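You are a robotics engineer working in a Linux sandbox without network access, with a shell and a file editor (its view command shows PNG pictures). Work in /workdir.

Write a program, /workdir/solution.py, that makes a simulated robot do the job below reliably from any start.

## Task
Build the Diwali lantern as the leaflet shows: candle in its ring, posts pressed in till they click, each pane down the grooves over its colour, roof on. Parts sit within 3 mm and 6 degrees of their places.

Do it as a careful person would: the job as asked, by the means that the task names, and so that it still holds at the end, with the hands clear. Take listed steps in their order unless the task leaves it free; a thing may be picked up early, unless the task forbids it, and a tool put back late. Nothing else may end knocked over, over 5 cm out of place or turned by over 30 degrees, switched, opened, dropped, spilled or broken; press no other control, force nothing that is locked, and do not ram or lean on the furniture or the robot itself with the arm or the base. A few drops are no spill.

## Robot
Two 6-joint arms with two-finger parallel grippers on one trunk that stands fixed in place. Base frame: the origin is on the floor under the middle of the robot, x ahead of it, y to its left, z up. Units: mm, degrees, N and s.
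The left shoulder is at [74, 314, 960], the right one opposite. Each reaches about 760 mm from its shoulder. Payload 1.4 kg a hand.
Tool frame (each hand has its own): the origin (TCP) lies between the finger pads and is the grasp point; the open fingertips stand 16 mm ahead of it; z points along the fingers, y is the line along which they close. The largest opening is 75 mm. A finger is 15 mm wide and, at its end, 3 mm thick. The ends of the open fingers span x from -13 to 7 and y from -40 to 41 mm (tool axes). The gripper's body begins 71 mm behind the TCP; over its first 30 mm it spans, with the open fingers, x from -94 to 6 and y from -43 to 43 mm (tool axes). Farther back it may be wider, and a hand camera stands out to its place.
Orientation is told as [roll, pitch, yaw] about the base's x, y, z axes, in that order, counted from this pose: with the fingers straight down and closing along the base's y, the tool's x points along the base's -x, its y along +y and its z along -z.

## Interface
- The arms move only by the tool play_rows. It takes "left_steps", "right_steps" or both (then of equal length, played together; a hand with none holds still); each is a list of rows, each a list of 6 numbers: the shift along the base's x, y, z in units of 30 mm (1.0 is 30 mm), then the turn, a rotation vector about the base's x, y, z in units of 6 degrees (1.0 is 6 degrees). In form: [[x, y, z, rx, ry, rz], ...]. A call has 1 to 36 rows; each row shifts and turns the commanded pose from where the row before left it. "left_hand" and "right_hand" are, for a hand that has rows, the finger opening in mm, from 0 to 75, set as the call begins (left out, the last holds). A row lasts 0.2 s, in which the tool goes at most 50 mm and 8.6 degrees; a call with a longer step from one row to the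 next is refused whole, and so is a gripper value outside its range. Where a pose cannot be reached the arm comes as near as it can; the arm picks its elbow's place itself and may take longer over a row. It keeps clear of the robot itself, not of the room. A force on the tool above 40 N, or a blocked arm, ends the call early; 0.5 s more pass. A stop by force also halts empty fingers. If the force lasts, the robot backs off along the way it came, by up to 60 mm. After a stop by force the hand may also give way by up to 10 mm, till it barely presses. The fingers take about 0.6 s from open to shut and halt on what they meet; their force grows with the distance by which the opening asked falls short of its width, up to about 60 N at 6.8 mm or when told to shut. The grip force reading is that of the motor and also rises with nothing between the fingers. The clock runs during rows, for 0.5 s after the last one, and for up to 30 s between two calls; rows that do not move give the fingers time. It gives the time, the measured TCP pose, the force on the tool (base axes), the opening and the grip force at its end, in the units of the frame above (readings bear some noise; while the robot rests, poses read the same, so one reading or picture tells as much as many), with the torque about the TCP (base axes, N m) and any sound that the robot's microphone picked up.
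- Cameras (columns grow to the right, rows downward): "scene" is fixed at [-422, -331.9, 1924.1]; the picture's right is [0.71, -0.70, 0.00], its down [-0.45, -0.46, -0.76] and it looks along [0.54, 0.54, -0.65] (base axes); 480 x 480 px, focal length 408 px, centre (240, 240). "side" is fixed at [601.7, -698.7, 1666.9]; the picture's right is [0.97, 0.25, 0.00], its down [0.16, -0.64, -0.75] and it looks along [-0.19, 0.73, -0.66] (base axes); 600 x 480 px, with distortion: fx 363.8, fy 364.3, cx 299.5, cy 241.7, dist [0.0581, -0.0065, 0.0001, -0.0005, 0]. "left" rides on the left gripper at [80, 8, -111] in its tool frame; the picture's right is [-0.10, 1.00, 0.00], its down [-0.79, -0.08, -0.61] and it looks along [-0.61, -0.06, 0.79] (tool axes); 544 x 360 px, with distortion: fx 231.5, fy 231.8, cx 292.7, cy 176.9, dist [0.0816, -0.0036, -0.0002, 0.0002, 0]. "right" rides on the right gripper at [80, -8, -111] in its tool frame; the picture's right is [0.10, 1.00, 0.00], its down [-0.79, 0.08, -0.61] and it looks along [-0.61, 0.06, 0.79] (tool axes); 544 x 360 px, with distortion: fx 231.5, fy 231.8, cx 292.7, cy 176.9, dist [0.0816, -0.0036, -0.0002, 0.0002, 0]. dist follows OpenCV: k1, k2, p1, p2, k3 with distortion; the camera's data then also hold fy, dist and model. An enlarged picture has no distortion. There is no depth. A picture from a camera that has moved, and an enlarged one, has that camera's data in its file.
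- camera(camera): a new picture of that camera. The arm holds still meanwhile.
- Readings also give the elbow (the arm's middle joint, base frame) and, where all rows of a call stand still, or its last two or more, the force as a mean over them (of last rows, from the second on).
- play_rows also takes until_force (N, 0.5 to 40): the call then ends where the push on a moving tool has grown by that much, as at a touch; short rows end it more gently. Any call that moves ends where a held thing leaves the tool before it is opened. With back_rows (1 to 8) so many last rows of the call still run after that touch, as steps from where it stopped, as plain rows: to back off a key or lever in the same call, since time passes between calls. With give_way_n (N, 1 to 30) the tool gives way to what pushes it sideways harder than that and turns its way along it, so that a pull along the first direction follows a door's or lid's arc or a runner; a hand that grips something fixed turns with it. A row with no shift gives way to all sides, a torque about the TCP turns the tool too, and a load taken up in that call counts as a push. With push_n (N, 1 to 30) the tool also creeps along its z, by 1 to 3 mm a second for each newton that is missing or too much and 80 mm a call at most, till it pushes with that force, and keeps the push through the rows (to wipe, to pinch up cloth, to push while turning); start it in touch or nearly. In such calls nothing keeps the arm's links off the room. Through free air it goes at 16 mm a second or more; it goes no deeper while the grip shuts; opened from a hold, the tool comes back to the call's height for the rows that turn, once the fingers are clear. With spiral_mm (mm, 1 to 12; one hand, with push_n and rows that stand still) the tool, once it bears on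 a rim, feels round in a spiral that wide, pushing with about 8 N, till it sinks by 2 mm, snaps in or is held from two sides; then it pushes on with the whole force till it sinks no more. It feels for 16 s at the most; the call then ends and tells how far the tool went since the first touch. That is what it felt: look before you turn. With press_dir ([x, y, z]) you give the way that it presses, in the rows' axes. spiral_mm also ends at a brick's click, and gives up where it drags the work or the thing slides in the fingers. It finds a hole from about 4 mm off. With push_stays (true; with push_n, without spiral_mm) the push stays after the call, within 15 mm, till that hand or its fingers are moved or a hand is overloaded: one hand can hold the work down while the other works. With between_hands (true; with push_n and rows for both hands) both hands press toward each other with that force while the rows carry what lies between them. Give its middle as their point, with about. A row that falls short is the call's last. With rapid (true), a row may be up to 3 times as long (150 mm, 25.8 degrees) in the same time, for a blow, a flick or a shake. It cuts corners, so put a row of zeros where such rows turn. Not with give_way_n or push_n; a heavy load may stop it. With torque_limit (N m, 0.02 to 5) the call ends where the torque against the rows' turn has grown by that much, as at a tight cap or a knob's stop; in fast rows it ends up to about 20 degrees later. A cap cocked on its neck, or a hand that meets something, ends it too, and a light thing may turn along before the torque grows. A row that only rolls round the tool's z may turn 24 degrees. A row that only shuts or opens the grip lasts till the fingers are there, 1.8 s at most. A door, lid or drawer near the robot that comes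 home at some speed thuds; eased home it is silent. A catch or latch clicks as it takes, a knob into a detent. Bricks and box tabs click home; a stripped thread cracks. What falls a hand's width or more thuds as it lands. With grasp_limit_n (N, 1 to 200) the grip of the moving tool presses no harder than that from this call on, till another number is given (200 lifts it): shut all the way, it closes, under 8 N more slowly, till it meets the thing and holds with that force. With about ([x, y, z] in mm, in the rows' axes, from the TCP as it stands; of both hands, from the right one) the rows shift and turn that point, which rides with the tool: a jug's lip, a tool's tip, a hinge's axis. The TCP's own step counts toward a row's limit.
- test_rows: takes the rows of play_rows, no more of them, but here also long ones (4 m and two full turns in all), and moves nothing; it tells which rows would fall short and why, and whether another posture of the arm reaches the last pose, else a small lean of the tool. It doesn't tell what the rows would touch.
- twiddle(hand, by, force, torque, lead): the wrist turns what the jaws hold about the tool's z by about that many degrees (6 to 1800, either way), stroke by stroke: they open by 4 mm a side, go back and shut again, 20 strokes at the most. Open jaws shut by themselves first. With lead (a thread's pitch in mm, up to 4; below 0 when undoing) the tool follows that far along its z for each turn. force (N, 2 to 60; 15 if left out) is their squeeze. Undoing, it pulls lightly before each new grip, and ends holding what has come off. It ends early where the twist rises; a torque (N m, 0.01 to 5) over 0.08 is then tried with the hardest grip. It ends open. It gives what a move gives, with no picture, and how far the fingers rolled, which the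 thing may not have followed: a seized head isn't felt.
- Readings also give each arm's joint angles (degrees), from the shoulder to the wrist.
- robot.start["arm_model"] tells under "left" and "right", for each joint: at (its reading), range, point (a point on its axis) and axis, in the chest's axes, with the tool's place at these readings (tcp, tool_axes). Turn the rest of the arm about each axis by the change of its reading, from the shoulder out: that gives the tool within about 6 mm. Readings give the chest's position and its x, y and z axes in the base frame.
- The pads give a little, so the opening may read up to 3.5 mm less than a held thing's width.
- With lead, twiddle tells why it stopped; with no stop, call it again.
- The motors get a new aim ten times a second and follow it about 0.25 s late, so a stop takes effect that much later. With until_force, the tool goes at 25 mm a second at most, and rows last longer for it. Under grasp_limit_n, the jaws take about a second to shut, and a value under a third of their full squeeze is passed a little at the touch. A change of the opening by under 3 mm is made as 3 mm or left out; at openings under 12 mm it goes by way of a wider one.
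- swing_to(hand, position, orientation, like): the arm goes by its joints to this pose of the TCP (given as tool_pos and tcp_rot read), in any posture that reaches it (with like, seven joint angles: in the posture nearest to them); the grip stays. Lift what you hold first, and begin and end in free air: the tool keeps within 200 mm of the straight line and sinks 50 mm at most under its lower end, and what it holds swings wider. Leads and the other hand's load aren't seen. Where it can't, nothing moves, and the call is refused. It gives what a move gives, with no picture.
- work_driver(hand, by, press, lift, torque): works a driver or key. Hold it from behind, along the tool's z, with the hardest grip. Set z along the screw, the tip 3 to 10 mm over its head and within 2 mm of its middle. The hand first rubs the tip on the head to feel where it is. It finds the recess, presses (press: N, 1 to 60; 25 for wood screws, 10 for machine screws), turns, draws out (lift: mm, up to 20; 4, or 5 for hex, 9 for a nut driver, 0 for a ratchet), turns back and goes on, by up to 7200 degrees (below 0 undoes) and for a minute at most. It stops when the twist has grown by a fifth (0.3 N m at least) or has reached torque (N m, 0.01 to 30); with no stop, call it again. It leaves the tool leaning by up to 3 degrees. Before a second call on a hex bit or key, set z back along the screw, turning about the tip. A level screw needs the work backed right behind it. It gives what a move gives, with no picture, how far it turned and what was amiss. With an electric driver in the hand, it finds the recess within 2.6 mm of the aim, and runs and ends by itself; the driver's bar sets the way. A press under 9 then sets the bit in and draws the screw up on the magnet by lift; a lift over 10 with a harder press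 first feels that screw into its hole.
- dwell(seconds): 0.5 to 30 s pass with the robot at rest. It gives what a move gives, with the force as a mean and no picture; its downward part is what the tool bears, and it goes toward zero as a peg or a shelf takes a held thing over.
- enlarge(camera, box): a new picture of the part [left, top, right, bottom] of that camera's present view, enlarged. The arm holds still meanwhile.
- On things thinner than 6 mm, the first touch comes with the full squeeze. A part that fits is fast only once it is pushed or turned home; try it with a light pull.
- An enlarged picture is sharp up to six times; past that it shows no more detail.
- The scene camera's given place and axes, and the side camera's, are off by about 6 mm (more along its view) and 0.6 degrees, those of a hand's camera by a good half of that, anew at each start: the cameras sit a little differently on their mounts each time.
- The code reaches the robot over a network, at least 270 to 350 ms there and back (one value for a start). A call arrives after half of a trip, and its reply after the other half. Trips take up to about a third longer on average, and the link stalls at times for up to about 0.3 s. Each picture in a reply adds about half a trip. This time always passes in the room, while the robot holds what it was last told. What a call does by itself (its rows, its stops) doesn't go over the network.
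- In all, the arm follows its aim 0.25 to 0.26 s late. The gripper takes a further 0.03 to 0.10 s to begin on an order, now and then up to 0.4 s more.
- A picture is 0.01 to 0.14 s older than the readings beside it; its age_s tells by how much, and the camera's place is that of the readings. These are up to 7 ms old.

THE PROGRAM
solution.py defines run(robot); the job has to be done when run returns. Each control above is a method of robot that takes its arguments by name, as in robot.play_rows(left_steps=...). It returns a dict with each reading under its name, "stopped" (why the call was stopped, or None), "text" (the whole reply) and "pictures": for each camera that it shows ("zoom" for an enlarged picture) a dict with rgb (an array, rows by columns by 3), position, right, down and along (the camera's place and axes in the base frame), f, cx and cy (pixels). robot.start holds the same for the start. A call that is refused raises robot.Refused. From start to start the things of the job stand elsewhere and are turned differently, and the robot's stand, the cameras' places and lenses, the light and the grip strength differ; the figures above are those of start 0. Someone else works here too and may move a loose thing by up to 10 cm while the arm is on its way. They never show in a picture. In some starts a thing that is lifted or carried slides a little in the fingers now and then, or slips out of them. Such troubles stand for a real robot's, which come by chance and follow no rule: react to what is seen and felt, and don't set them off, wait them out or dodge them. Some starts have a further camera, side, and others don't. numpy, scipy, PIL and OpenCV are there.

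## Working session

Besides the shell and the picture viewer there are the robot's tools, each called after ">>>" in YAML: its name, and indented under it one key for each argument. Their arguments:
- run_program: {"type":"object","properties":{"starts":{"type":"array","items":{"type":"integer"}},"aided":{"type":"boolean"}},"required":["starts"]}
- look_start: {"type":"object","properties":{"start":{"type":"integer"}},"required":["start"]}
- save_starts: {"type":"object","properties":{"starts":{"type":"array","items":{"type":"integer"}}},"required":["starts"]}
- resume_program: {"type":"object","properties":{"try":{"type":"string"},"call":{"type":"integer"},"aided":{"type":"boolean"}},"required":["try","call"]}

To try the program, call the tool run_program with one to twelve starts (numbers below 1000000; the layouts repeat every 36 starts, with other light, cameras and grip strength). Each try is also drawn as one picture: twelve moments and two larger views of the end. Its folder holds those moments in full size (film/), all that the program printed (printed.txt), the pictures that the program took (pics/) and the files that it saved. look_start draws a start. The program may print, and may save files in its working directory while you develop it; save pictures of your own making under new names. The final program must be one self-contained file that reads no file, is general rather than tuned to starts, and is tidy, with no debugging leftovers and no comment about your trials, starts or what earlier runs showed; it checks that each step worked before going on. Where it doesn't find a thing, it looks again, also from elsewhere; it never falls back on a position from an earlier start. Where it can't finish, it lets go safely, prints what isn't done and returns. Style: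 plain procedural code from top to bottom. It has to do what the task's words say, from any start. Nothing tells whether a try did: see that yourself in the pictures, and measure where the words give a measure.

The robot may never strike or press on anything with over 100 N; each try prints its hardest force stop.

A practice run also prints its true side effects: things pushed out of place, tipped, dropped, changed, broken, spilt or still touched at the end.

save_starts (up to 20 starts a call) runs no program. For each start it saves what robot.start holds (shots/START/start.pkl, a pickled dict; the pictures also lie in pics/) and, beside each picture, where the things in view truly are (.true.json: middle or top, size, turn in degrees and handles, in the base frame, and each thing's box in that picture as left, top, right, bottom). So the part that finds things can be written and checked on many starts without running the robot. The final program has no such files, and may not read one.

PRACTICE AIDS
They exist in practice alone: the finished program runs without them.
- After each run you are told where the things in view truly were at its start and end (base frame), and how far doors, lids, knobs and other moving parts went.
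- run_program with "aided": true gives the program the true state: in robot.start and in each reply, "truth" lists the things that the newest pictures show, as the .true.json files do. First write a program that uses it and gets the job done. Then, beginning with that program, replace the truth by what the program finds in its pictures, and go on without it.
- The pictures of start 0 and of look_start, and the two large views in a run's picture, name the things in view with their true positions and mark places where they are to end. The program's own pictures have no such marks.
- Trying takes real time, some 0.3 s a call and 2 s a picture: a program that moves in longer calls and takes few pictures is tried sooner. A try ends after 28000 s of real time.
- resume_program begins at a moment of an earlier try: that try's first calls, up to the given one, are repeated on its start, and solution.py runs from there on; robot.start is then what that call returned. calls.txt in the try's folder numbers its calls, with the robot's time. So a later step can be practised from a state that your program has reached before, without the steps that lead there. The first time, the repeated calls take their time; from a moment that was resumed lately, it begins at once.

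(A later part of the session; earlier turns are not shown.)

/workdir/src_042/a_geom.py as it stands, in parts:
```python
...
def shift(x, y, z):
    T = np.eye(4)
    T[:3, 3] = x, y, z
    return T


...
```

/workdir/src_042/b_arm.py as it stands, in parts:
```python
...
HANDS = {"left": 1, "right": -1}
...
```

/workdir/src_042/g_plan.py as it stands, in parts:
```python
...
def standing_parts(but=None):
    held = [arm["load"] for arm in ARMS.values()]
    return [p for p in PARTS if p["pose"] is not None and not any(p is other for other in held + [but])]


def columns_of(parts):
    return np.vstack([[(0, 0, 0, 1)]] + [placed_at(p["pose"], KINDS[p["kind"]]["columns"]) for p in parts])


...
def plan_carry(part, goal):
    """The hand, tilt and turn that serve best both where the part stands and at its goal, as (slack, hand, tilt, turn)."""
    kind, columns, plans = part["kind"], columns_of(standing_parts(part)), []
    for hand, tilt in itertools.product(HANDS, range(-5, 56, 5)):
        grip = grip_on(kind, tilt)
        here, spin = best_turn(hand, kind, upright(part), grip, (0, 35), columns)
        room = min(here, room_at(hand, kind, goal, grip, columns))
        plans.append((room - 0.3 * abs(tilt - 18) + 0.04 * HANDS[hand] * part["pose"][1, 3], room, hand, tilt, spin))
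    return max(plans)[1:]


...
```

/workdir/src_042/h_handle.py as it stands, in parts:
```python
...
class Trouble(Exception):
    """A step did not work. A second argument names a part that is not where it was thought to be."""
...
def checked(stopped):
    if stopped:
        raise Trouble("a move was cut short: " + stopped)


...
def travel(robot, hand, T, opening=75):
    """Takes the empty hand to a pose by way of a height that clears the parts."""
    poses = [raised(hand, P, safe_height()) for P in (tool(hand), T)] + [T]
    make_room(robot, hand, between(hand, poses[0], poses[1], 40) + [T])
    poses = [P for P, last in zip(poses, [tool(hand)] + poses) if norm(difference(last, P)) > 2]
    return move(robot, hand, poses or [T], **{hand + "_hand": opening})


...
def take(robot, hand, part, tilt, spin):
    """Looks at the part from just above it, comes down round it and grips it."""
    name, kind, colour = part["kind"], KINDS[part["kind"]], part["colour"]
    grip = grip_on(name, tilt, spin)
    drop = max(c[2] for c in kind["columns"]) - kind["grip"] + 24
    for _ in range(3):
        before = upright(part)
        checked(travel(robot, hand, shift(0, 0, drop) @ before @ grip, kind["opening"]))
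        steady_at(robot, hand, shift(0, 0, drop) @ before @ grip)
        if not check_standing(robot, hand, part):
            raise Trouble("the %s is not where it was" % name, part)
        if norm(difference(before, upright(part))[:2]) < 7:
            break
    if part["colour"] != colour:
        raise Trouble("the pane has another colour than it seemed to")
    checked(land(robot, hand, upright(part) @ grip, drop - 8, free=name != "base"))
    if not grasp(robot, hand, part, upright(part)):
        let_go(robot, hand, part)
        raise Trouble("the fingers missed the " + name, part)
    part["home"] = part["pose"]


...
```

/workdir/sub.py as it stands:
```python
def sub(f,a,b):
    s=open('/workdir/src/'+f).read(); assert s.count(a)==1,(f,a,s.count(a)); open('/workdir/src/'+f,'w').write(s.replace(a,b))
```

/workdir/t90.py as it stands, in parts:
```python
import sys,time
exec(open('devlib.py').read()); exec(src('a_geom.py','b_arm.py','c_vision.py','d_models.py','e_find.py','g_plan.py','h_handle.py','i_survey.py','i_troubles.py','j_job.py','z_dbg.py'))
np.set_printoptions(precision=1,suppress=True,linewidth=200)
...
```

>>> run_program:
  starts: [2,15,27]

```text
start 2: the program ran to its end; ended at 1099 s after 585 calls; force stops 0; side effects: none; picture: runs/043_start2/film.png
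truly, at the start (base frame, mm): lantern base middle [445.0, 0.0, 764.0], turned -85.0 degrees; battery candle middle [357.0, 238.0, 784.0], turned 45.0 degrees; pink lantern pane middle [296.0, -236.0, 807.0], turned -90.0 degrees; yellow lantern pane middle [396.0, -236.0, 807.0], turned -90.0 degrees; green lantern pane middle [446.0, -236.0, 807.0], turned -90.0 degrees; pink lantern pane middle [496.0, -236.0, 807.0], turned -90.0 degrees; yellow lantern pane middle [546.0, -236.0, 807.0], turned -90.0 degrees; green lantern pane middle [346.0, -236.0, 807.0], turned -90.0 degrees; lantern roof middle [458.0, -404.0, 790.0], turned 45.0 degrees; lantern post middle [351.0, 99.0, 818.0], turned -90.0 degrees; lantern post middle [421.0, 99.0, 818.0], turned -90.0 degrees; lantern post middle [491.0, 99.0, 818.0], turned -90.0 degrees; lantern post middle [351.0, 159.0, 818.0], turned -90.0 degrees; lantern post middle [421.0, 159.0, 818.0], turned -90.0 degrees; lantern post middle [491.0, 159.0, 818.0], turned -90.0 degrees; teacloth middle [445.0, 433.0, 768.0], its own corners [[412.0, 418.0, 745.0], [481.0, 362.0, 746.0], [525.0, 502.0, 746.0], [355.0, 485.0, 746.0]], 29% lying open
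truly, at the end (base frame, mm): lantern base middle [350.0, -31.0, 764.0], turned -80.0 degrees; battery candle middle [350.0, -30.0, 798.0], turned -5.0 degrees; pink lantern pane middle [292.0, -10.0, 821.0], turned -110.0 degrees; yellow lantern pane middle [303.0, -69.0, 821.0], turned -49.0 degrees; green lantern pane middle [339.0, 29.0, 821.0], turned 10.0 degrees; pink lantern pane middle [407.0, -50.0, 821.0], turned -110.0 degrees; yellow lantern pane middle [396.0, 9.0, 821.0], turned -50.0 degrees; green lantern pane middle [361.0, -90.0, 821.0], turned 10.0 degrees; lantern roof middle [349.0, -30.0, 907.0], turned 160.0 degrees; lantern post middle [419.0, -18.0, 818.0], turned -80.0 degrees; lantern post middle [373.0, 35.0, 818.0], turned -140.0 degrees; lantern post middle [305.0, 23.0, 818.0], turned -80.0 degrees; lantern post middle [395.0, -84.0, 818.0], turned -20.0 degrees; lantern post middle [326.0, -97.0, 818.0], turned -80.0 degrees; lantern post middle [281.0, -43.0, 818.0], turned -140.0 degrees; cream parts board middle [421.0, -71.0, 759.0], turned -90.0 degrees
faked base 95
Trying again: the base is not where it was
faked base 49
Trying again: the base is not where it was
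faked base 48
Trying again: the base is not where it was
roof let fall at [ 426. -328.  961.]
Trying again: let fall
faked base 91
Trying again: the base is not where it was
RECOVERED roof

start 15: the program ran to its end; ended at 1098 s after 572 calls; force stops 0; side effects: none; picture: runs/043_start15/film.png
truly, at the start (base frame, mm): lantern base middle [488.0, -95.0, 764.0], turned 131.0 degrees; battery candle middle [489.0, 218.0, 784.0], turned 178.0 degrees; pink lantern pane middle [396.0, -286.0, 807.0], turned -90.0 degrees; yellow lantern pane middle [496.0, -286.0, 807.0], turned -90.0 degrees; green lantern pane middle [546.0, -286.0, 807.0], turned -90.0 degrees; pink lantern pane middle [596.0, -286.0, 807.0], turned -90.0 degrees; yellow lantern pane middle [646.0, -286.0, 807.0], turned -90.0 degrees; green lantern pane middle [446.0, -286.0, 807.0], turned -90.0 degrees; lantern roof middle [485.0, -492.0, 790.0], turned 73.0 degrees; lantern post middle [451.0, 49.0, 818.0], turned -90.0 degrees; lantern post middle [521.0, 49.0, 818.0], turned -90.0 degrees; lantern post middle [591.0, 49.0, 818.0], turned -90.0 degrees; lantern post middle [451.0, 109.0, 818.0], turned -90.0 degrees; lantern post middle [521.0, 109.0, 818.0], turned -90.0 degrees; lantern post middle [591.0, 109.0, 818.0], turned -90.0 degrees; teacloth middle [545.0, 383.0, 768.0], its own corners [[512.0, 368.0, 745.0], [581.0, 312.0, 746.0], [625.0, 452.0, 746.0], [455.0, 435.0, 746.0]], 29% lying open
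truly, at the end (base frame, mm): lantern base middle [441.0, -83.0, 764.0], turned 144.0 degrees; battery candle middle [441.0, -83.0, 798.0], turned 140.0 degrees; pink lantern pane middle [385.0, -107.0, 821.0], turned -66.0 degrees; yellow lantern pane middle [434.0, -143.0, 821.0], turned -7.0 degrees; green lantern pane middle [489.0, -119.0, 821.0], turned -126.0 degrees; pink lantern pane middle [496.0, -58.0, 821.0], turned -66.0 degrees; yellow lantern pane middle [447.0, -22.0, 821.0], turned -6.0 degrees; green lantern pane middle [392.0, -47.0, 821.0], turned -127.0 degrees; lantern roof middle [440.0, -83.0, 907.0], turned 144.0 degrees; lantern post middle [510.0, -90.0, 818.0], turned -95.0 degrees; lantern post middle [482.0, -26.0, 818.0], turned -96.0 degrees; lantern post middle [412.0, -19.0, 818.0], turned -95.0 degrees; lantern post middle [469.0, -147.0, 818.0], turned -36.0 degrees; lantern post middle [399.0, -139.0, 818.0], turned -96.0 degrees; lantern post middle [371.0, -75.0, 818.0], turned -95.0 degrees; cream parts board middle [521.0, -121.0, 759.0], turned -90.0 degrees
faked base 71
Trying again: the base is not where it was
faked base 86
Trying again: the base is not where it was
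roof let fall at [ 496. -501.  963.]
Trying again: let fall
RECOVERED roof

start 27: the program ran to its end; ended at 838 s after 458 calls; force stops 0; side effects: none; picture: runs/043_start27/film.png
truly, at the start (base frame, mm): lantern base middle [309.0, -75.0, 764.0], turned 17.0 degrees; battery candle middle [271.0, 189.0, 784.0], turned -1.0 degrees; pink lantern pane middle [248.0, -286.0, 807.0], turned -90.0 degrees; yellow lantern pane middle [346.0, -286.0, 807.0], turned -90.0 degrees; green lantern pane middle [396.0, -286.0, 807.0], turned -90.0 degrees; pink lantern pane middle [446.0, -286.0, 807.0], turned -90.0 degrees; yellow lantern pane middle [496.0, -286.0, 807.0], turned -90.0 degrees; green lantern pane middle [296.0, -286.0, 807.0], turned -90.0 degrees; lantern roof middle [251.0, -474.0, 789.0], turned 54.0 degrees; lantern post middle [301.0, 49.0, 818.0], turned -90.0 degrees; lantern post middle [371.0, 49.0, 818.0], turned -90.0 degrees; lantern post middle [441.0, 49.0, 818.0], turned -90.0 degrees; lantern post middle [301.0, 109.0, 818.0], turned -90.0 degrees; lantern post middle [371.0, 109.0, 818.0], turned -90.0 degrees; lantern post middle [441.0, 109.0, 818.0], turned -90.0 degrees; teacloth middle [395.0, 383.0, 768.0], its own corners [[362.0, 368.0, 745.0], [431.0, 312.0, 746.0], [475.0, 452.0, 746.0], [305.0, 435.0, 746.0]], 29% lying open
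truly, at the end (base frame, mm): lantern base middle [336.0, -78.0, 764.0], turned 34.0 degrees; battery candle middle [336.0, -79.0, 798.0], turned -176.0 degrees; pink lantern pane middle [340.0, -139.0, 821.0], turned 4.0 degrees; yellow lantern pane middle [282.0, -52.0, 821.0], turned -116.0 degrees; green lantern pane middle [387.0, -44.0, 821.0], turned -56.0 degrees; pink lantern pane middle [332.0, -18.0, 821.0], turned 4.0 degrees; yellow lantern pane middle [391.0, -104.0, 821.0], turned -116.0 degrees; green lantern pane middle [286.0, -112.0, 821.0], turned -56.0 degrees; lantern roof middle [251.0, -474.0, 789.0], turned 54.0 degrees; lantern post middle [406.0, -73.0, 818.0], turned -86.0 degrees; lantern post middle [367.0, -15.0, 818.0], turned -146.0 degrees; lantern post middle [297.0, -20.0, 818.0], turned -146.0 degrees; lantern post middle [375.0, -136.0, 818.0], turned -27.0 degrees; lantern post middle [305.0, -141.0, 818.0], turned -86.0 degrees; lantern post middle [266.0, -83.0, 818.0], turned -85.0 degrees; teacloth middle [395.0, 383.0, 768.0], its own corners [[362.0, 368.0, 745.0], [431.0, 312.0, 746.0], [475.0, 452.0, 746.0], [305.0, 435.0, 746.0]], 29% lying open
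faked base 72
Trying again: the base is not where it was
faked roof 58
Trying again: a move was cut short: out of reach
Trying again: a move was cut short: out of reach
Trying again: a move was cut short: out of reach
Trying again: a move was cut short: out of reach
Trying again: a move was cut short: out of reach
FAILED roof a move was cut short: out of reach
```

```bash
cd /workdir && python show.py 043_start27 plan,retry,standing,play 405 470 | cut -c1-420 | head -60
```

```text
405 play right t711 [383.9 -96.3 978.5] F [1.7 0.2 0.7] w 56.0 None []
408 play right t715 [382.2 -94.9 978. ] F [ 0.1 -0.2  1.3] w 56.0 None []
411 play right t718 [383.2 -94.9 956.9] F [0.9 0.2 1.6] w 56.0 None []
412 play right t720 [383.2 -94.5 906. ] F [ 0.2 -0.7  0.8] w 56.0 None []
413 play right t722 [383.  -94.4 905.9] F [ 1.7 -0.6  0.5] w 56.0 None []
414 play right t724 [382.8 -94.1 905.7] F [ 0.2 -1.8  0.2] w 75.0 None []
415 play right t725 [381.8 -93.3 929.1] F [ 0.4  0.4 -1.4] w 75.0 None []
416 play right t726 [381.2 -93.2 929.4] F [ 1.5 -0.1  0. ] w 75.0 None []
417 plan roof -11.25 right 5 240
418 play right t731 [ 205.6 -435.2  881.8] F [ 0.2 -0.3  1. ] w 55.0 None ["right hand out of reach, approached as far as the arm can: row 17 (row 17: the arm would meet the robot's body; short by 22.0 mm and 0.0 degrees)"]
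418 retry a move was cut short: out of reach
419 play left t733 [ 396.5  123.8 1028. ] F [ 3.  -0.4  1. ] w 75.0 None []
420 play right t735 [ 204.1 -433.5  877. ] F [0.8 0.4 0.7] w 55.0 None []
421 play left t740 [ 289.5  427.4 1000. ] F [2.5 1.  1.1] w 75.0 None []
422 play right t741 [ 201.2 -432.4  927.7] F [ 0.2  0.6 -1.5] w 55.0 None []
423 play right t744 [ 289.9 -429.4  995.3] F [-2.6  1.2 -1.3] w 55.0 None []
424 play right t747 [ 298.8 -105.1  957.7] F [-0.9 -0.4  1.2] w 75.0 None []
425 standing base 151 P(332.4 -73.2 769.3 y35.0 l0.0) P(333.6 -70.2 770.4 y35.3 l0.3) 0.61
425 plan roof -11.25 right 5 240
426 play right t755 [ 203.5 -436.   882.5] F [0.1 0.7 1.5] w 55.0 None ["right hand out of reach, approached as far as the arm can: row 26 (row 26: the arm would meet the robot's body; short by 24.0 mm and 0.0 degrees)"]
426 retry a move was cut short: out of reach
427 play left t757 [286.1 425.1 998.5] F [1.7 1.  0.7] w 75.0 None []
428 play right t759 [ 200.8 -434.1  876.8] F [ 0.2 -0.1  0.9] w 55.0 None []
429 play left t760 [286.6 427.7 997.6] F [-1.  -1.3 -1.9] w 75.0 None []
430 play right t762 [ 198.3 -432.9  927.3] F [ 0.   0.5 -1.6] w 55.0 None []
431 play right t765 [ 287.4 -429.   994.4] F [-1.4  0.4 -0.8] w 55.0 None []
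432 play right t768 [296.9 -99.6 955.8] F [0.6 0.1 0.3] w 75.0 None []
433 standing base 152 P(333.6 -70.2 770.4 y35.3 l0.0) P(333.5 -70.3 770.4 y35.3 l0.3) 0.62
433 plan roof -11.25 right 5 240
434 play right t776 [ 202.8 -436.1  881.9] F [0.3 0.6 1.3] w 54.9 None ["right hand out of reach, approached as far as the arm can: row 25 (row 25: the arm would meet the robot's body; short by 3.0 mm and 0.0 degrees)"]
434 retry a move was cut short: out of reach
435 play left t777 [285.6 427.9 995.9] F [1.9 0.2 0. ] w 75.0 None []
436 play right t779 [ 200.3 -433.5  876.8] F [ 1.1 -0.2  0.6] w 54.9 None []
437 play left t780 [287.2 428.1 998.7] F [-1.5 -1.4 -0.5] w 75.0 None []
438 play right t782 [ 198.1 -431.1  927.1] F [-0.4 -0.3 -0.2] w 54.9 None []
439 play right t785 [ 288.3 -427.4  995.5] F [-2.4  0.8 -2.1] w 54.9 None []
440 play right t788 [298.8 -98.1 954.9] F [-2.2 -0.7 -1.1] w 74.9 None []
441 standing base 153 P(333.5 -70.3 770.4 y35.3 l0.0) P(333.1 -69.9 770.0 y35.3 l0.3) 0.62
441 plan roof -11.25 right 5 240
442 play right t796 [ 202.8 -433.5  881. ] F [0.9 0.7 0.7] w 54.9 None ["right hand out of reach, approached as far as the arm can: row 26 (row 26: the arm would meet the robot's body; short by 24.0 mm and 0.0 degrees)"]
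442 retry a move was cut short: out of reach
443 play left t798 [287.3 428.3 999.1] F [0.6 0.3 0.2] w 75.0 None []
444 play right t800 [ 200.6 -432.4  876. ] F [0.  0.4 1.2] w 54.9 None []
445 play left t801 [287.6 428.  998.8] F [-0.4  0.6 -0.2] w 75.0 None []
446 play right t803 [ 199.7 -430.7  926.8] F [ 0.2 -0.3 -1.1] w 54.9 None []
447 play right t806 [ 288.9 -429.5  994.8] F [ 0.3  0.6 -0.6] w 54.9 None []
448 play right t810 [ 299.4 -100.1  957.5] F [-2.6 -2.  -1.1] w 74.9 None []
449 standing base 154 P(333.1 -69.9 770.0 y35.3 l0.0) P(333.3 -70.3 770.1 y35.2 l0.3) 0.61
449 plan roof -11.25 right 5 240
450 play right t817 [ 204.9 -436.   880.6] F [0.7 0.3 0.9] w 55.1 None ["right hand out of reach, approached as far as the arm can: row 26 (row 26: the arm would meet the robot's body; short by 23.0 mm and 0.0 degrees)"]
450 retry a move was cut short: out of reach
451 play left t819 [287.1 427.  997.7] F [0.4 1.7 0.6] w 75.0 None []
452 play right t821 [ 202.2 -433.6  876.5] F [ 0.6 -0.7  0.4] w 55.1 None []
453 play left t822 [286.2 428.3 998.4] F [-2.  -0.3 -1.7] w 75.0 None []
454 play right t824 [ 198.3 -430.6  927.9] F [-0.5  0.8 -1. ] w 55.1 None []
455 play right t827 [ 288.2 -426.8  995.5] F [-3.2  1.3 -1.9] w 55.1 None []
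456 play right t830 [ 296.9 -101.1  954.7] F [-0.8 -2.3 -2.1] w 75.0 None []
457 standing base 155 P(333.3 -70.3 770.1 y35.2 l0.0) P(333.6 -70.3 770.0 y35.2 l0.2) 0.61
457 plan roof -11.25 right 5 240
458 play right t838 [ 202.1 -432.5  882.4] F [1.4 0.  0. ] w 55.0 None ["right hand out of reach, approached as far as the arm can: row 26 (row 26: the arm would meet the robot's body; short by 22.0 mm and 0.0 degrees)"]
```

```bash
cd /workdir && python - <<'E'
from sub import sub
sub('h_handle.py','''        checked(travel(robot, hand, shift(0, 0, drop) @ before @ grip, kind["opening"]))
        steady_at''','''        if travel(robot, hand, shift(0, 0, drop) @ before @ grip, kind["opening"]):
            raise Trouble("the hand did not get to the " + name, part)
        steady_at''')
sub('h_handle.py','''    drop = max(c[2] for c in kind["columns"]) - kind["grip"] + 24
    for _ in range(3):''','''    drop = max(c[2] for c in kind["columns"]) - kind["grip"] + 24
    part["misses"] += 1
    for _ in range(3):''')
sub('h_handle.py','''    part["home"] = part["pose"]
''','''    part["home"], part["misses"] = part["pose"], 0
''')
sub('g_plan.py','''as (slack, hand, tilt, turn)."""
    kind, columns, plans = part["kind"], columns_of(standing_parts(part)), []
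''','''as (slack, hand, tilt, turn).

    After a miss, the next best ones get a chance too."""
    kind, columns, plans = part["kind"], columns_of(standing_parts(part)), []
    chance = np.random.default_rng(part["misses"])
''')
sub('g_plan.py','''        plans.append((room - 0.3 * abs(tilt - 18) + 0.04 * HANDS[hand] * part["pose"][1, 3], room, hand, tilt, spin))
''','''        merit = room - 0.3 * abs(tilt - 18) + 0.04 * HANDS[hand] * part["pose"][1, 3]
        plans.append((merit + 3 * part["misses"] * chance.random(), room, hand, tilt, spin))
''')
E
./mk.sh && cp -r src src_044
```

```text
1867 solution.py
```

>>> run_program:
  starts: [72,51,55,61,62,63,65,67,69,70,71]

```text
start 72: the program ran to its end; ended at 787 s after 438 calls; force stops 0; side effects: none; picture: runs/044_start72/film.png
truly, at the start (base frame, mm): lantern base middle [423.0, 85.0, 764.0], turned -102.0 degrees; battery candle middle [369.0, 431.0, 784.0], turned 135.0 degrees; pink lantern pane middle [346.0, -86.0, 807.0], turned -90.0 degrees; yellow lantern pane middle [446.0, -86.0, 807.0], turned -90.0 degrees; green lantern pane middle [496.0, -86.0, 807.0], turned -90.0 degrees; pink lantern pane middle [546.0, -86.0, 807.0], turned -90.0 degrees; yellow lantern pane middle [596.0, -86.0, 807.0], turned -90.0 degrees; green lantern pane middle [396.0, -86.0, 807.0], turned -90.0 degrees; lantern roof middle [478.0, -256.0, 790.0], turned -103.0 degrees; lantern post middle [401.0, 249.0, 818.0], turned -90.0 degrees; lantern post middle [471.0, 249.0, 818.0], turned -90.0 degrees; lantern post middle [541.0, 249.0, 818.0], turned -90.0 degrees; lantern post middle [401.0, 309.0, 818.0], turned -90.0 degrees; lantern post middle [471.0, 309.0, 818.0],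 turned -90.0 degrees; lantern post middle [541.0, 309.0, 818.0], turned -90.0 degrees; teacloth middle [495.0, 583.0, 768.0], its own corners [[462.0, 568.0, 745.0], [531.0, 512.0, 746.0], [575.0, 652.0, 746.0], [405.0, 635.0, 746.0]], 29% lying open
truly, at the end (base frame, mm): lantern base middle [387.0, 68.0, 764.0], turned -77.0 degrees; battery candle middle [387.0, 67.0, 798.0], turned 87.0 degrees; pink lantern pane middle [330.0, 85.0, 821.0], turned -107.0 degrees; yellow lantern pane middle [343.0, 26.0, 821.0], turned -47.0 degrees; green lantern pane middle [373.0, 126.0, 821.0], turned 13.0 degrees; pink lantern pane middle [446.0, 50.0, 821.0], turned -107.0 degrees; yellow lantern pane middle [431.0, 110.0, 821.0], turned -47.0 degrees; green lantern pane middle [401.0, 8.0, 821.0], turned 13.0 degrees; lantern roof middle [387.0, 68.0, 907.0], turned -77.0 degrees; lantern post middle [455.0, 84.0, 818.0], turned -77.0 degrees; lantern post middle [407.0, 135.0, 818.0], turned -77.0 degrees; lantern post middle [339.0, 119.0, 818.0], turned -77.0 degrees; lantern post middle [435.0, 17.0, 818.0], turned -76.0 degrees; lantern post middle [367.0, 1.0, 818.0], turned -77.0 degrees; lantern post middle [319.0, 52.0, 818.0], turned -137.0 degrees; teacloth middle [495.0, 583.0, 768.0], its own corners [[462.0, 568.0, 745.0], [531.0, 512.0, 746.0], [575.0, 652.0, 746.0], [405.0, 635.0, 746.0]], 29% lying open
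The lantern is built.

start 51: the program ran to its end; ended at 1055 s after 568 calls; force stops 0; side effects: none; picture: runs/044_start51/film.png
truly, at the start (base frame, mm): lantern base middle [488.0, -95.0, 764.0], turned 131.0 degrees; battery candle middle [489.0, 218.0, 784.0], turned 178.0 degrees; pink lantern pane middle [396.0, -286.0, 807.0], turned -90.0 degrees; yellow lantern pane middle [496.0, -286.0, 807.0], turned -90.0 degrees; green lantern pane middle [546.0, -286.0, 807.0], turned -90.0 degrees; pink lantern pane middle [596.0, -286.0, 807.0], turned -90.0 degrees; yellow lantern pane middle [646.0, -286.0, 807.0], turned -90.0 degrees; green lantern pane middle [446.0, -286.0, 807.0], turned -90.0 degrees; lantern roof middle [485.0, -492.0, 790.0], turned 73.0 degrees; lantern post middle [451.0, 49.0, 818.0], turned -90.0 degrees; lantern post middle [521.0, 49.0, 818.0], turned -90.0 degrees; lantern post middle [591.0, 49.0, 818.0], turned -90.0 degrees; lantern post middle [451.0, 109.0, 818.0], turned -90.0 degrees; lantern post middle [521.0, 109.0, 818.0], turned -90.0 degrees; lantern post middle [591.0, 109.0, 818.0], turned -90.0 degrees; teacloth middle [545.0, 383.0, 768.0], its own corners [[512.0, 368.0, 745.0], [581.0, 312.0, 746.0], [625.0, 452.0, 746.0], [455.0, 435.0, 746.0]], 29% lying open
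truly, at the end (base frame, mm): lantern base middle [436.0, -80.0, 764.0], turned 144.0 degrees; battery candle middle [436.0, -79.0, 798.0], turned 139.0 degrees; pink lantern pane middle [381.0, -104.0, 821.0], turned -67.0 degrees; yellow lantern pane middle [429.0, -140.0, 821.0], turned -6.0 degrees; green lantern pane middle [485.0, -115.0, 821.0], turned -126.0 degrees; pink lantern pane middle [491.0, -55.0, 821.0], turned -66.0 degrees; yellow lantern pane middle [442.0, -20.0, 821.0], turned -6.0 degrees; green lantern pane middle [387.0, -44.0, 821.0], turned -126.0 degrees; lantern roof middle [436.0, -79.0, 907.0], turned 144.0 degrees; lantern post middle [506.0, -87.0, 818.0], turned -96.0 degrees; lantern post middle [477.0, -23.0, 818.0], turned -96.0 degrees; lantern post middle [408.0, -16.0, 818.0], turned -96.0 degrees; lantern post middle [464.0, -144.0, 818.0], turned -36.0 degrees; lantern post middle [395.0, -136.0, 818.0], turned -97.0 degrees; lantern post middle [366.0, -72.0, 818.0], turned -96.0 degrees; teacloth middle [545.0, 383.0, 768.0], its own corners [[512.0, 368.0, 745.0], [581.0, 312.0, 746.0], [625.0, 452.0, 746.0], [455.0, 435.0, 746.0]], 29% lying open
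The lantern is built.

start 55: the program ran to its end; ended at 844 s after 471 calls; force stops 0; side effects: none; picture: runs/044_start55/film.png
truly, at the start (base frame, mm): lantern base middle [322.0, -16.0, 764.0], turned 11.0 degrees; battery candle middle [351.0, 310.0, 784.0], turned -26.0 degrees; pink lantern pane middle [296.0, -186.0, 807.0], turned -90.0 degrees; yellow lantern pane middle [396.0, -186.0, 807.0], turned -90.0 degrees; green lantern pane middle [446.0, -186.0, 807.0], turned -90.0 degrees; pink lantern pane middle [496.0, -186.0, 807.0], turned -90.0 degrees; yellow lantern pane middle [546.0, -186.0, 807.0], turned -90.0 degrees; green lantern pane middle [346.0, -186.0, 807.0], turned -90.0 degrees; lantern roof middle [434.0, -346.0, 790.0], turned 164.0 degrees; lantern post middle [351.0, 149.0, 818.0], turned -90.0 degrees; lantern post middle [421.0, 149.0, 818.0], turned -90.0 degrees; lantern post middle [491.0, 149.0, 818.0], turned -90.0 degrees; lantern post middle [351.0, 209.0, 818.0], turned -90.0 degrees; lantern post middle [421.0, 209.0, 818.0], turned -90.0 degrees; lantern post middle [491.0, 209.0, 818.0], turned -90.0 degrees; teacloth middle [445.0, 483.0, 768.0], its own corners [[412.0, 468.0, 745.0], [481.0, 412.0, 746.0], [525.0, 552.0, 746.0], [355.0, 535.0, 746.0]], 29% lying open
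truly, at the end (base frame, mm): lantern base middle [341.0, 1.0, 764.0], turned -19.0 degrees; battery candle middle [341.0, 1.0, 798.0], turned -108.0 degrees; pink lantern pane middle [295.0, -39.0, 821.0], turned -49.0 degrees; yellow lantern pane middle [352.0, -58.0, 821.0], turned 11.0 degrees; green lantern pane middle [398.0, -19.0, 821.0], turned -109.0 degrees; pink lantern pane middle [386.0, 42.0, 821.0], turned -49.0 degrees; yellow lantern pane middle [329.0, 61.0, 821.0], turned 11.0 degrees; green lantern pane middle [283.0, 20.0, 821.0], turned -109.0 degrees; lantern roof middle [340.0, 2.0, 907.0], turned -139.0 degrees; lantern post middle [409.0, 15.0, 818.0], turned -79.0 degrees; lantern post middle [363.0, 68.0, 818.0], turned -79.0 degrees; lantern post middle [294.0, 54.0, 818.0], turned -79.0 degrees; lantern post middle [387.0, -51.0, 818.0], turned -19.0 degrees; lantern post middle [318.0, -65.0, 818.0], turned -139.0 degrees; lantern post middle [272.0, -12.0, 818.0], turned -139.0 degrees; teacloth middle [445.0, 483.0, 768.0], its own corners [[412.0, 468.0, 745.0], [481.0, 412.0, 746.0], [525.0, 552.0, 746.0], [355.0, 535.0, 746.0]], 29% lying open
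The lantern is built.

start 61: the program ran to its end; ended at 906 s after 491 calls; force stops 0; side effects: none; picture: runs/044_start61/film.png
truly, at the start (base frame, mm): lantern base middle [526.0, 128.0, 764.0], turned 165.0 degrees; battery candle middle [426.0, 408.0, 784.0], turned 4.0 degrees; pink lantern pane middle [396.0, -86.0, 807.0], turned -90.0 degrees; yellow lantern pane middle [496.0, -86.0, 807.0], turned -90.0 degrees; green lantern pane middle [546.0, -86.0, 807.0], turned -90.0 degrees; pink lantern pane middle [596.0, -86.0, 807.0], turned -90.0 degrees; yellow lantern pane middle [646.0, -86.0, 807.0], turned -90.0 degrees; green lantern pane middle [446.0, -86.0, 807.0], turned -90.0 degrees; lantern roof middle [469.0, -260.0, 790.0], turned -153.0 degrees; lantern post middle [451.0, 249.0, 818.0], turned -90.0 degrees; lantern post middle [521.0, 249.0, 818.0], turned -90.0 degrees; lantern post middle [591.0, 249.0, 818.0], turned -90.0 degrees; lantern post middle [451.0, 309.0, 818.0], turned -90.0 degrees; lantern post middle [521.0, 309.0, 818.0], turned -90.0 degrees; lantern post middle [591.0, 309.0, 818.0], turned -90.0 degrees; cream parts board middle [521.0, 79.0, 759.0], turned -90.0 degrees
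truly, at the end (base frame, mm): lantern base middle [436.0, 66.0, 764.0], turned 160.0 degrees; battery candle middle [436.0, 66.0, 798.0], turned -48.0 degrees; pink lantern pane middle [390.0, 26.0, 821.0], turned -50.0 degrees; yellow lantern pane middle [447.0, 6.0, 821.0], turned 10.0 degrees; green lantern pane middle [493.0, 46.0, 821.0], turned -110.0 degrees; pink lantern pane middle [482.0, 105.0, 821.0], turned -50.0 degrees; yellow lantern pane middle [425.0, 125.0, 821.0], turned 10.0 degrees; green lantern pane middle [379.0, 87.0, 821.0], turned -110.0 degrees; lantern roof middle [436.0, 66.0, 907.0], turned -140.0 degrees; lantern post middle [505.0, 78.0, 818.0], turned -80.0 degrees; lantern post middle [460.0, 132.0, 818.0], turned -80.0 degrees; lantern post middle [391.0, 119.0, 818.0], turned -80.0 degrees; lantern post middle [481.0, 12.0, 818.0], turned -79.0 degrees; lantern post middle [412.0, 0.0, 818.0], turned -80.0 degrees; lantern post middle [367.0, 53.0, 818.0], turned -80.0 degrees; teacloth middle [545.0, 583.0, 768.0], its own corners [[512.0, 568.0, 745.0], [581.0, 512.0, 746.0], [625.0, 652.0, 746.0], [455.0, 635.0, 746.0]], 29% lying open
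The lantern is built.

start 62: the program ran to its end; ended at 825 s after 470 calls; force stops 0; side effects: none; picture: runs/044_start62/film.png
truly, at the start (base frame, mm): lantern base middle [520.0, -14.0, 764.0], turned -172.0 degrees; battery candle middle [398.0, 326.0, 784.0], turned 80.0 degrees; pink lantern pane middle [346.0, -186.0, 807.0], turned -90.0 degrees; yellow lantern pane middle [446.0, -186.0, 807.0], turned -90.0 degrees; green lantern pane middle [496.0, -186.0, 807.0], turned -90.0 degrees; pink lantern pane middle [546.0, -186.0, 807.0], turned -90.0 degrees; yellow lantern pane middle [596.0, -186.0, 807.0], turned -90.0 degrees; green lantern pane middle [396.0, -186.0, 807.0], turned -90.0 degrees; lantern roof middle [468.0, -364.0, 790.0], turned -18.0 degrees; lantern post middle [401.0, 149.0, 818.0], turned -90.0 degrees; lantern post middle [471.0, 149.0, 818.0], turned -90.0 degrees; lantern post middle [541.0, 149.0, 818.0], turned -90.0 degrees; lantern post middle [401.0, 209.0, 818.0], turned -90.0 degrees; lantern post middle [471.0, 209.0, 818.0], turned -90.0 degrees; lantern post middle [541.0, 209.0, 818.0], turned -90.0 degrees; teacloth middle [495.0, 483.0, 768.0], its own corners [[462.0, 468.0, 745.0], [531.0, 412.0, 746.0], [575.0, 552.0, 746.0], [405.0, 535.0, 746.0]], 29% lying open
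truly, at the end (base frame, mm): lantern base middle [384.0, 7.0, 764.0], turned 159.0 degrees; battery candle middle [384.0, 7.0, 798.0], turned 44.0 degrees; pink lantern pane middle [336.0, -31.0, 821.0], turned -51.0 degrees; yellow lantern pane middle [392.0, -53.0, 821.0], turned 9.0 degrees; green lantern pane middle [440.0, -14.0, 821.0], turned -111.0 degrees; pink lantern pane middle [431.0, 45.0, 821.0], turned -51.0 degrees; yellow lantern pane middle [374.0, 66.0, 821.0], turned 9.0 degrees; green lantern pane middle [327.0, 29.0, 821.0], turned -111.0 degrees; lantern roof middle [383.0, 7.0, 907.0], turned 39.0 degrees; lantern post middle [453.0, 18.0, 818.0], turned -81.0 degrees; lantern post middle [409.0, 72.0, 818.0], turned -80.0 degrees; lantern post middle [339.0, 61.0, 818.0], turned -81.0 degrees; lantern post middle [428.0, -47.0, 818.0], turned -81.0 degrees; lantern post middle [359.0, -58.0, 818.0], turned -81.0 degrees; lantern post middle [314.0, -4.0, 818.0], turned -81.0 degrees; teacloth middle [495.0, 483.0, 768.0], its own corners [[462.0, 468.0, 745.0], [531.0, 412.0, 746.0], [575.0, 552.0, 746.0], [405.0, 535.0, 746.0]], 29% lying open
Trying again: a move was cut short: stopped in row 8 (right hand): the held thing left the tool; the commanded pose is now the measured one
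The lantern is built.

start 63: the program ran to its end; ended at 227 s after 132 calls; force stops 0; side effects: none; picture: runs/044_start63/film.png
truly, at the start (base frame, mm): lantern base middle [309.0, -75.0, 764.0], turned 17.0 degrees; battery candle middle [271.0, 189.0, 784.0], turned -1.0 degrees; pink lantern pane middle [247.0, -286.0, 807.0], turned -90.0 degrees; yellow lantern pane middle [346.0, -286.0, 807.0], turned -90.0 degrees; green lantern pane middle [396.0, -286.0, 807.0], turned -90.0 degrees; pink lantern pane middle [446.0, -286.0, 807.0], turned -90.0 degrees; yellow lantern pane middle [496.0, -286.0, 807.0], turned -90.0 degrees; green lantern pane middle [296.0, -286.0, 807.0], turned -90.0 degrees; lantern roof middle [251.0, -474.0, 789.0], turned 54.0 degrees; lantern post middle [301.0, 49.0, 818.0], turned -90.0 degrees; lantern post middle [371.0, 49.0, 818.0], turned -90.0 degrees; lantern post middle [441.0, 49.0, 818.0], turned -90.0 degrees; lantern post middle [301.0, 109.0, 818.0], turned -90.0 degrees; lantern post middle [371.0, 109.0, 818.0], turned -90.0 degrees; lantern post middle [441.0, 109.0, 818.0], turned -90.0 degrees; teacloth middle [395.0, 383.0, 768.0], its own corners [[362.0, 368.0, 745.0], [431.0, 312.0, 746.0], [475.0, 452.0, 746.0], [305.0, 435.0, 746.0]], 29% lying open
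truly, at the end (base frame, mm): lantern base middle [343.0, -84.0, 764.0], turned 33.0 degrees; battery candle middle [276.0, 192.0, 784.0], turned -2.0 degrees; pink lantern pane middle [247.0, -286.0, 807.0], turned -90.0 degrees; yellow lantern pane middle [346.0, -286.0, 807.0], turned -90.0 degrees; green lantern pane middle [396.0, -286.0, 807.0], turned -90.0 degrees; pink lantern pane middle [446.0, -286.0, 807.0], turned -90.0 degrees; yellow lantern pane middle [496.0, -286.0, 807.0], turned -90.0 degrees; green lantern pane middle [296.0, -286.0, 807.0], turned -90.0 degrees; lantern roof middle [251.0, -474.0, 789.0], turned 54.0 degrees; lantern post middle [301.0, 49.0, 818.0], turned -90.0 degrees; lantern post middle [371.0, 49.0, 818.0], turned -90.0 degrees; lantern post middle [441.0, 49.0, 818.0], turned -90.0 degrees; lantern post middle [301.0, 109.0, 818.0], turned -90.0 degrees; lantern post middle [371.0, 109.0, 818.0], turned -90.0 degrees; lantern post middle [441.0, 109.0, 818.0], turned -90.0 degrees; teacloth middle [395.0, 383.0, 768.0], its own corners [[362.0, 368.0, 745.0], [431.0, 312.0, 746.0], [475.0, 452.0, 746.0], [305.0, 435.0, 746.0]], 29% lying open
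Trying again: a move was cut short: out of reach
Trying again: a move was cut short: out of reach
Trying again: a move was cut short: out of reach
Trying again: a move was cut short: out of reach
Trying again: a move was cut short: out of reach
Stopped: a move was cut short: out of reach. Not done: candle, post, post, post, post, post, post, pane, pane, pane, pane, pane, pane, roof.

start 65: the program ran to its end; ended at 74 s after 44 calls; force stops 0; side effects: none; picture: runs/044_start65/film.png
truly, at the start (base frame, mm): lantern base middle [284.0, 68.0, 764.0], turned -56.0 degrees; battery candle middle [267.0, 341.0, 784.0], turned 176.0 degrees; pink lantern pane middle [246.0, -136.0, 807.0], turned -90.0 degrees; yellow lantern pane middle [346.0, -136.0, 807.0], turned -90.0 degrees; green lantern pane middle [396.0, -136.0, 807.0], turned -90.0 degrees; pink lantern pane middle [446.0, -136.0, 807.0], turned -90.0 degrees; yellow lantern pane middle [496.0, -136.0, 807.0], turned -90.0 degrees; green lantern pane middle [296.0, -136.0, 807.0], turned -90.0 degrees; lantern roof middle [309.0, -330.0, 790.0], turned -138.0 degrees; lantern post middle [301.0, 199.0, 818.0], turned -90.0 degrees; lantern post middle [371.0, 199.0, 818.0], turned -90.0 degrees; lantern post middle [441.0, 199.0, 818.0], turned -90.0 degrees; lantern post middle [301.0, 259.0, 818.0], turned -90.0 degrees; lantern post middle [371.0, 259.0, 818.0], turned -90.0 degrees; lantern post middle [441.0, 259.0, 818.0], turned -90.0 degrees; cream parts board middle [371.0, 29.0, 759.0], turned -90.0 degrees
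truly, at the end (base frame, mm): lantern base middle [284.0, 68.0, 764.0], turned -56.0 degrees; battery candle middle [267.0, 341.0, 784.0], turned 176.0 degrees; pink lantern pane middle [246.0, -136.0, 807.0], turned -90.0 degrees; yellow lantern pane middle [346.0, -136.0, 807.0], turned -90.0 degrees; green lantern pane middle [396.0, -136.0, 807.0], turned -90.0 degrees; pink lantern pane middle [446.0, -136.0, 807.0], turned -90.0 degrees; yellow lantern pane middle [496.0, -136.0, 807.0], turned -90.0 degrees; green lantern pane middle [296.0, -136.0, 807.0], turned -90.0 degrees; lantern roof middle [309.0, -330.0, 790.0], turned -138.0 degrees; lantern post middle [301.0, 199.0, 818.0], turned -90.0 degrees; lantern post middle [371.0, 199.0, 818.0], turned -90.0 degrees; lantern post middle [441.0, 199.0, 818.0], turned -90.0 degrees; lantern post middle [301.0, 259.0, 818.0], turned -90.0 degrees; lantern post middle [371.0, 259.0, 818.0], turned -90.0 degrees; lantern post middle [441.0, 259.0, 818.0], turned -90.0 degrees; teacloth middle [395.0, 533.0, 768.0], its own corners [[362.0, 518.0, 745.0], [431.0, 462.0, 746.0], [475.0, 602.0, 746.0], [305.0, 585.0, 746.0]], 29% lying open
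Stopped: the base was not found. Not done: all of the lantern.

start 67: the program ran to its end; ended at 787 s after 435 calls; force stops 0; side effects: none; picture: runs/044_start67/film.png
truly, at the start (base frame, mm): lantern base middle [441.0, -64.0, 764.0], turned -153.0 degrees; battery candle middle [386.0, 266.0, 784.0], turned -151.0 degrees; pink lantern pane middle [346.0, -236.0, 807.0], turned -90.0 degrees; yellow lantern pane middle [446.0, -236.0, 807.0], turned -90.0 degrees; green lantern pane middle [496.0, -236.0, 807.0], turned -90.0 degrees; pink lantern pane middle [546.0, -236.0, 807.0], turned -90.0 degrees; yellow lantern pane middle [596.0, -236.0, 807.0], turned -90.0 degrees; green lantern pane middle [396.0, -236.0, 807.0], turned -90.0 degrees; lantern roof middle [372.0, -441.0, 790.0], turned 25.0 degrees; lantern post middle [401.0, 99.0, 818.0], turned -90.0 degrees; lantern post middle [471.0, 99.0, 818.0], turned -90.0 degrees; lantern post middle [541.0, 99.0, 818.0], turned -90.0 degrees; lantern post middle [401.0, 159.0, 818.0], turned -90.0 degrees; lantern post middle [471.0, 159.0, 818.0], turned -90.0 degrees; lantern post middle [541.0, 159.0, 818.0], turned -90.0 degrees; teacloth middle [495.0, 433.0, 768.0], its own corners [[462.0, 418.0, 745.0], [531.0, 362.0, 746.0], [575.0, 502.0, 746.0], [405.0, 485.0, 746.0]], 29% lying open
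truly, at the end (base frame, mm): lantern base middle [389.0, -38.0, 764.0], turned -147.0 degrees; battery candle middle [390.0, -39.0, 798.0], turned 168.0 degrees; pink lantern pane middle [392.0, -99.0, 821.0], turned 2.0 degrees; yellow lantern pane middle [335.0, -11.0, 821.0], turned -117.0 degrees; green lantern pane middle [440.0, -5.0, 821.0], turned -57.0 degrees; pink lantern pane middle [386.0, 23.0, 821.0], turned 3.0 degrees; yellow lantern pane middle [443.0, -65.0, 821.0], turned -117.0 degrees; green lantern pane middle [338.0, -71.0, 821.0], turned -57.0 degrees; lantern roof middle [388.0, -38.0, 907.0], turned 93.0 degrees; lantern post middle [459.0, -35.0, 818.0], turned -87.0 degrees; lantern post middle [421.0, 24.0, 818.0], turned -87.0 degrees; lantern post middle [351.0, 21.0, 818.0], turned -87.0 degrees; lantern post middle [427.0, -97.0, 818.0], turned -27.0 degrees; lantern post middle [357.0, -100.0, 818.0], turned -27.0 degrees; lantern post middle [319.0, -42.0, 818.0], turned -87.0 degrees; teacloth middle [495.0, 433.0, 768.0], its own corners [[462.0, 418.0, 745.0], [531.0, 362.0, 746.0], [575.0, 502.0, 746.0], [405.0, 485.0, 746.0]], 29% lying open
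The lantern is built.

start 69: the program ran to its end; ended at 827 s after 477 calls; force stops 0; side effects: none; picture: runs/044_start69/film.png
truly, at the start (base frame, mm): lantern base middle [333.0, -50.0, 764.0], turned -125.0 degrees; battery candle middle [357.0, 221.0, 784.0], turned -73.0 degrees; pink lantern pane middle [296.0, -236.0, 807.0], turned -90.0 degrees; yellow lantern pane middle [396.0, -236.0, 807.0], turned -90.0 degrees; green lantern pane middle [446.0, -236.0, 807.0], turned -90.0 degrees; pink lantern pane middle [496.0, -236.0, 807.0], turned -90.0 degrees; yellow lantern pane middle [546.0, -236.0, 807.0], turned -90.0 degrees; green lantern pane middle [346.0, -236.0, 807.0], turned -90.0 degrees; lantern roof middle [307.0, -413.0, 790.0], turned -48.0 degrees; lantern post middle [351.0, 99.0, 818.0], turned -90.0 degrees; lantern post middle [421.0, 99.0, 818.0], turned -90.0 degrees; lantern post middle [491.0, 99.0, 818.0], turned -90.0 degrees; lantern post middle [351.0, 159.0, 818.0], turned -90.0 degrees; lantern post middle [421.0, 159.0, 818.0], turned -90.0 degrees; lantern post middle [491.0, 159.0, 818.0], turned -90.0 degrees; teacloth middle [445.0, 433.0, 768.0], its own corners [[412.0, 418.0, 745.0], [481.0, 362.0, 746.0], [525.0, 502.0, 746.0], [355.0, 485.0, 746.0]], 29% lying open
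truly, at the end (base frame, mm): lantern base middle [351.0, -32.0, 764.0], turned -140.0 degrees; battery candle middle [352.0, -32.0, 798.0], turned -170.0 degrees; pink lantern pane middle [362.0, -91.0, 821.0], turned 10.0 degrees; yellow lantern pane middle [295.0, -11.0, 821.0], turned -110.0 degrees; green lantern pane middle [398.0, 8.0, 821.0], turned -50.0 degrees; pink lantern pane middle [342.0, 28.0, 821.0], turned 10.0 degrees; yellow lantern pane middle [409.0, -52.0, 821.0], turned -110.0 degrees; green lantern pane middle [305.0, -71.0, 821.0], turned -50.0 degrees; lantern roof middle [351.0, -31.0, 907.0], turned 99.0 degrees; lantern post middle [420.0, -20.0, 818.0], turned -80.0 degrees; lantern post middle [376.0, 34.0, 818.0], turned -140.0 degrees; lantern post middle [307.0, 22.0, 818.0], turned -81.0 degrees; lantern post middle [396.0, -85.0, 818.0], turned -20.0 degrees; lantern post middle [327.0, -97.0, 818.0], turned -80.0 degrees; lantern post middle [282.0, -44.0, 818.0], turned -140.0 degrees; teacloth middle [445.0, 433.0, 768.0], its own corners [[412.0, 418.0, 745.0], [481.0, 362.0, 746.0], [525.0, 502.0, 746.0], [355.0, 485.0, 746.0]], 29% lying open
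The lantern is built.

start 70: the program ran to its end; ended at 900 s after 515 calls; force stops 0; side effects: none; picture: runs/044_start70/film.png
truly, at the start (base frame, mm): lantern base middle [457.0, 132.0, 764.0], turned 102.0 degrees; battery candle middle [370.0, 389.0, 784.0], turned 135.0 degrees; pink lantern pane middle [296.0, -86.0, 807.0], turned -90.0 degrees; yellow lantern pane middle [396.0, -86.0, 807.0], turned -90.0 degrees; green lantern pane middle [446.0, -86.0, 807.0], turned -90.0 degrees; pink lantern pane middle [496.0, -86.0, 807.0], turned -90.0 degrees; yellow lantern pane middle [546.0, -86.0, 807.0], turned -90.0 degrees; green lantern pane middle [346.0, -86.0, 807.0], turned -90.0 degrees; lantern roof middle [446.0, -233.0, 790.0], turned 21.0 degrees; lantern post middle [351.0, 249.0, 818.0], turned -90.0 degrees; lantern post middle [421.0, 249.0, 818.0], turned -90.0 degrees; lantern post middle [491.0, 249.0, 818.0], turned -90.0 degrees; lantern post middle [351.0, 309.0, 818.0], turned -90.0 degrees; lantern post middle [421.0, 309.0, 818.0], turned -90.0 degrees; lantern post middle [491.0, 309.0, 818.0], turned -90.0 degrees; teacloth middle [445.0, 583.0, 768.0], its own corners [[412.0, 568.0, 745.0], [481.0, 512.0, 746.0], [525.0, 652.0, 746.0], [355.0, 635.0, 746.0]], 29% lying open
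truly, at the end (base frame, mm): lantern base middle [339.0, 62.0, 764.0], turned 107.0 degrees; battery candle middle [339.0, 62.0, 798.0], turned 95.0 degrees; pink lantern pane middle [279.0, 75.0, 821.0], turned -103.0 degrees; yellow lantern pane middle [297.0, 18.0, 821.0], turned -42.0 degrees; green lantern pane middle [321.0, 120.0, 821.0], turned 17.0 degrees; pink lantern pane middle [397.0, 48.0, 821.0], turned -103.0 degrees; yellow lantern pane middle [380.0, 106.0, 821.0], turned -43.0 degrees; green lantern pane middle [356.0, 4.0, 821.0], turned 17.0 degrees; lantern roof middle [339.0, 62.0, 907.0], turned 47.0 degrees; lantern post middle [406.0, 82.0, 818.0], turned -73.0 degrees; lantern post middle [355.0, 130.0, 818.0], turned -73.0 degrees; lantern post middle [288.0, 109.0, 818.0], turned -73.0 degrees; lantern post middle [390.0, 14.0, 818.0], turned 167.0 degrees; lantern post middle [323.0, -7.0, 818.0], turned -133.0 degrees; lantern post middle [272.0, 41.0, 818.0], turned -133.0 degrees; teacloth middle [445.0, 583.0, 768.0], its own corners [[412.0, 568.0, 745.0], [481.0, 512.0, 746.0], [525.0, 652.0, 746.0], [355.0, 635.0, 746.0]], 29% lying open
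Trying again: a move was cut short: stopped in row 3 (left hand): the held thing left the tool; the commanded pose is now the measured one
The lantern is built.

start 71: the program ran to its end; ended at 792 s after 455 calls; force stops 0; side effects: none; picture: runs/044_start71/film.png
truly, at the start (base frame, mm): lantern base middle [450.0, 25.0, 764.0], turned -106.0 degrees; battery candle middle [442.0, 331.0, 784.0], turned -132.0 degrees; pink lantern pane middle [396.0, -136.0, 807.0], turned -90.0 degrees; yellow lantern pane middle [496.0, -136.0, 807.0], turned -90.0 degrees; green lantern pane middle [546.0, -136.0, 807.0], turned -90.0 degrees; pink lantern pane middle [596.0, -136.0, 807.0], turned -90.0 degrees; yellow lantern pane middle [646.0, -136.0, 807.0], turned -90.0 degrees; green lantern pane middle [446.0, -136.0, 807.0], turned -90.0 degrees; lantern roof middle [438.0, -265.0, 790.0], turned 171.0 degrees; lantern post middle [451.0, 199.0, 818.0], turned -90.0 degrees; lantern post middle [521.0, 199.0, 818.0], turned -90.0 degrees; lantern post middle [591.0, 199.0, 818.0], turned -90.0 degrees; lantern post middle [451.0, 259.0, 818.0], turned -90.0 degrees; lantern post middle [521.0, 259.0, 818.0], turned -90.0 degrees; lantern post middle [591.0, 259.0, 818.0], turned -90.0 degrees; teacloth middle [545.0, 533.0, 768.0], its own corners [[512.0, 518.0, 745.0], [581.0, 462.0, 746.0], [625.0, 602.0, 746.0], [455.0, 585.0, 746.0]], 29% lying open
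truly, at the end (base frame, mm): lantern base middle [436.0, 17.0, 764.0], turned -86.0 degrees; battery candle middle [436.0, 16.0, 798.0], turned 142.0 degrees; pink lantern pane middle [382.0, 44.0, 821.0], turned -116.0 degrees; yellow lantern pane middle [385.0, -17.0, 821.0], turned -56.0 degrees; green lantern pane middle [432.0, 77.0, 821.0], turned 4.0 degrees; pink lantern pane middle [491.0, -9.0, 821.0], turned -116.0 degrees; yellow lantern pane middle [486.0, 51.0, 821.0], turned -56.0 degrees; green lantern pane middle [440.0, -44.0, 821.0], turned 4.0 degrees; lantern roof middle [436.0, 16.0, 907.0], turned -146.0 degrees; lantern post middle [506.0, 22.0, 818.0], turned -86.0 degrees; lantern post middle [467.0, 80.0, 818.0], turned -86.0 degrees; lantern post middle [397.0, 75.0, 818.0], turned -86.0 degrees; lantern post middle [475.0, -41.0, 818.0], turned -86.0 degrees; lantern post middle [405.0, -46.0, 818.0], turned -146.0 degrees; lantern post middle [366.0, 12.0, 818.0], turned -87.0 degrees; teacloth middle [545.0, 533.0, 768.0], its own corners [[512.0, 518.0, 745.0], [581.0, 462.0, 746.0], [625.0, 602.0, 746.0], [455.0, 585.0, 746.0]], 29% lying open
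Trying again: the base is not where it was
The lantern is built.
```

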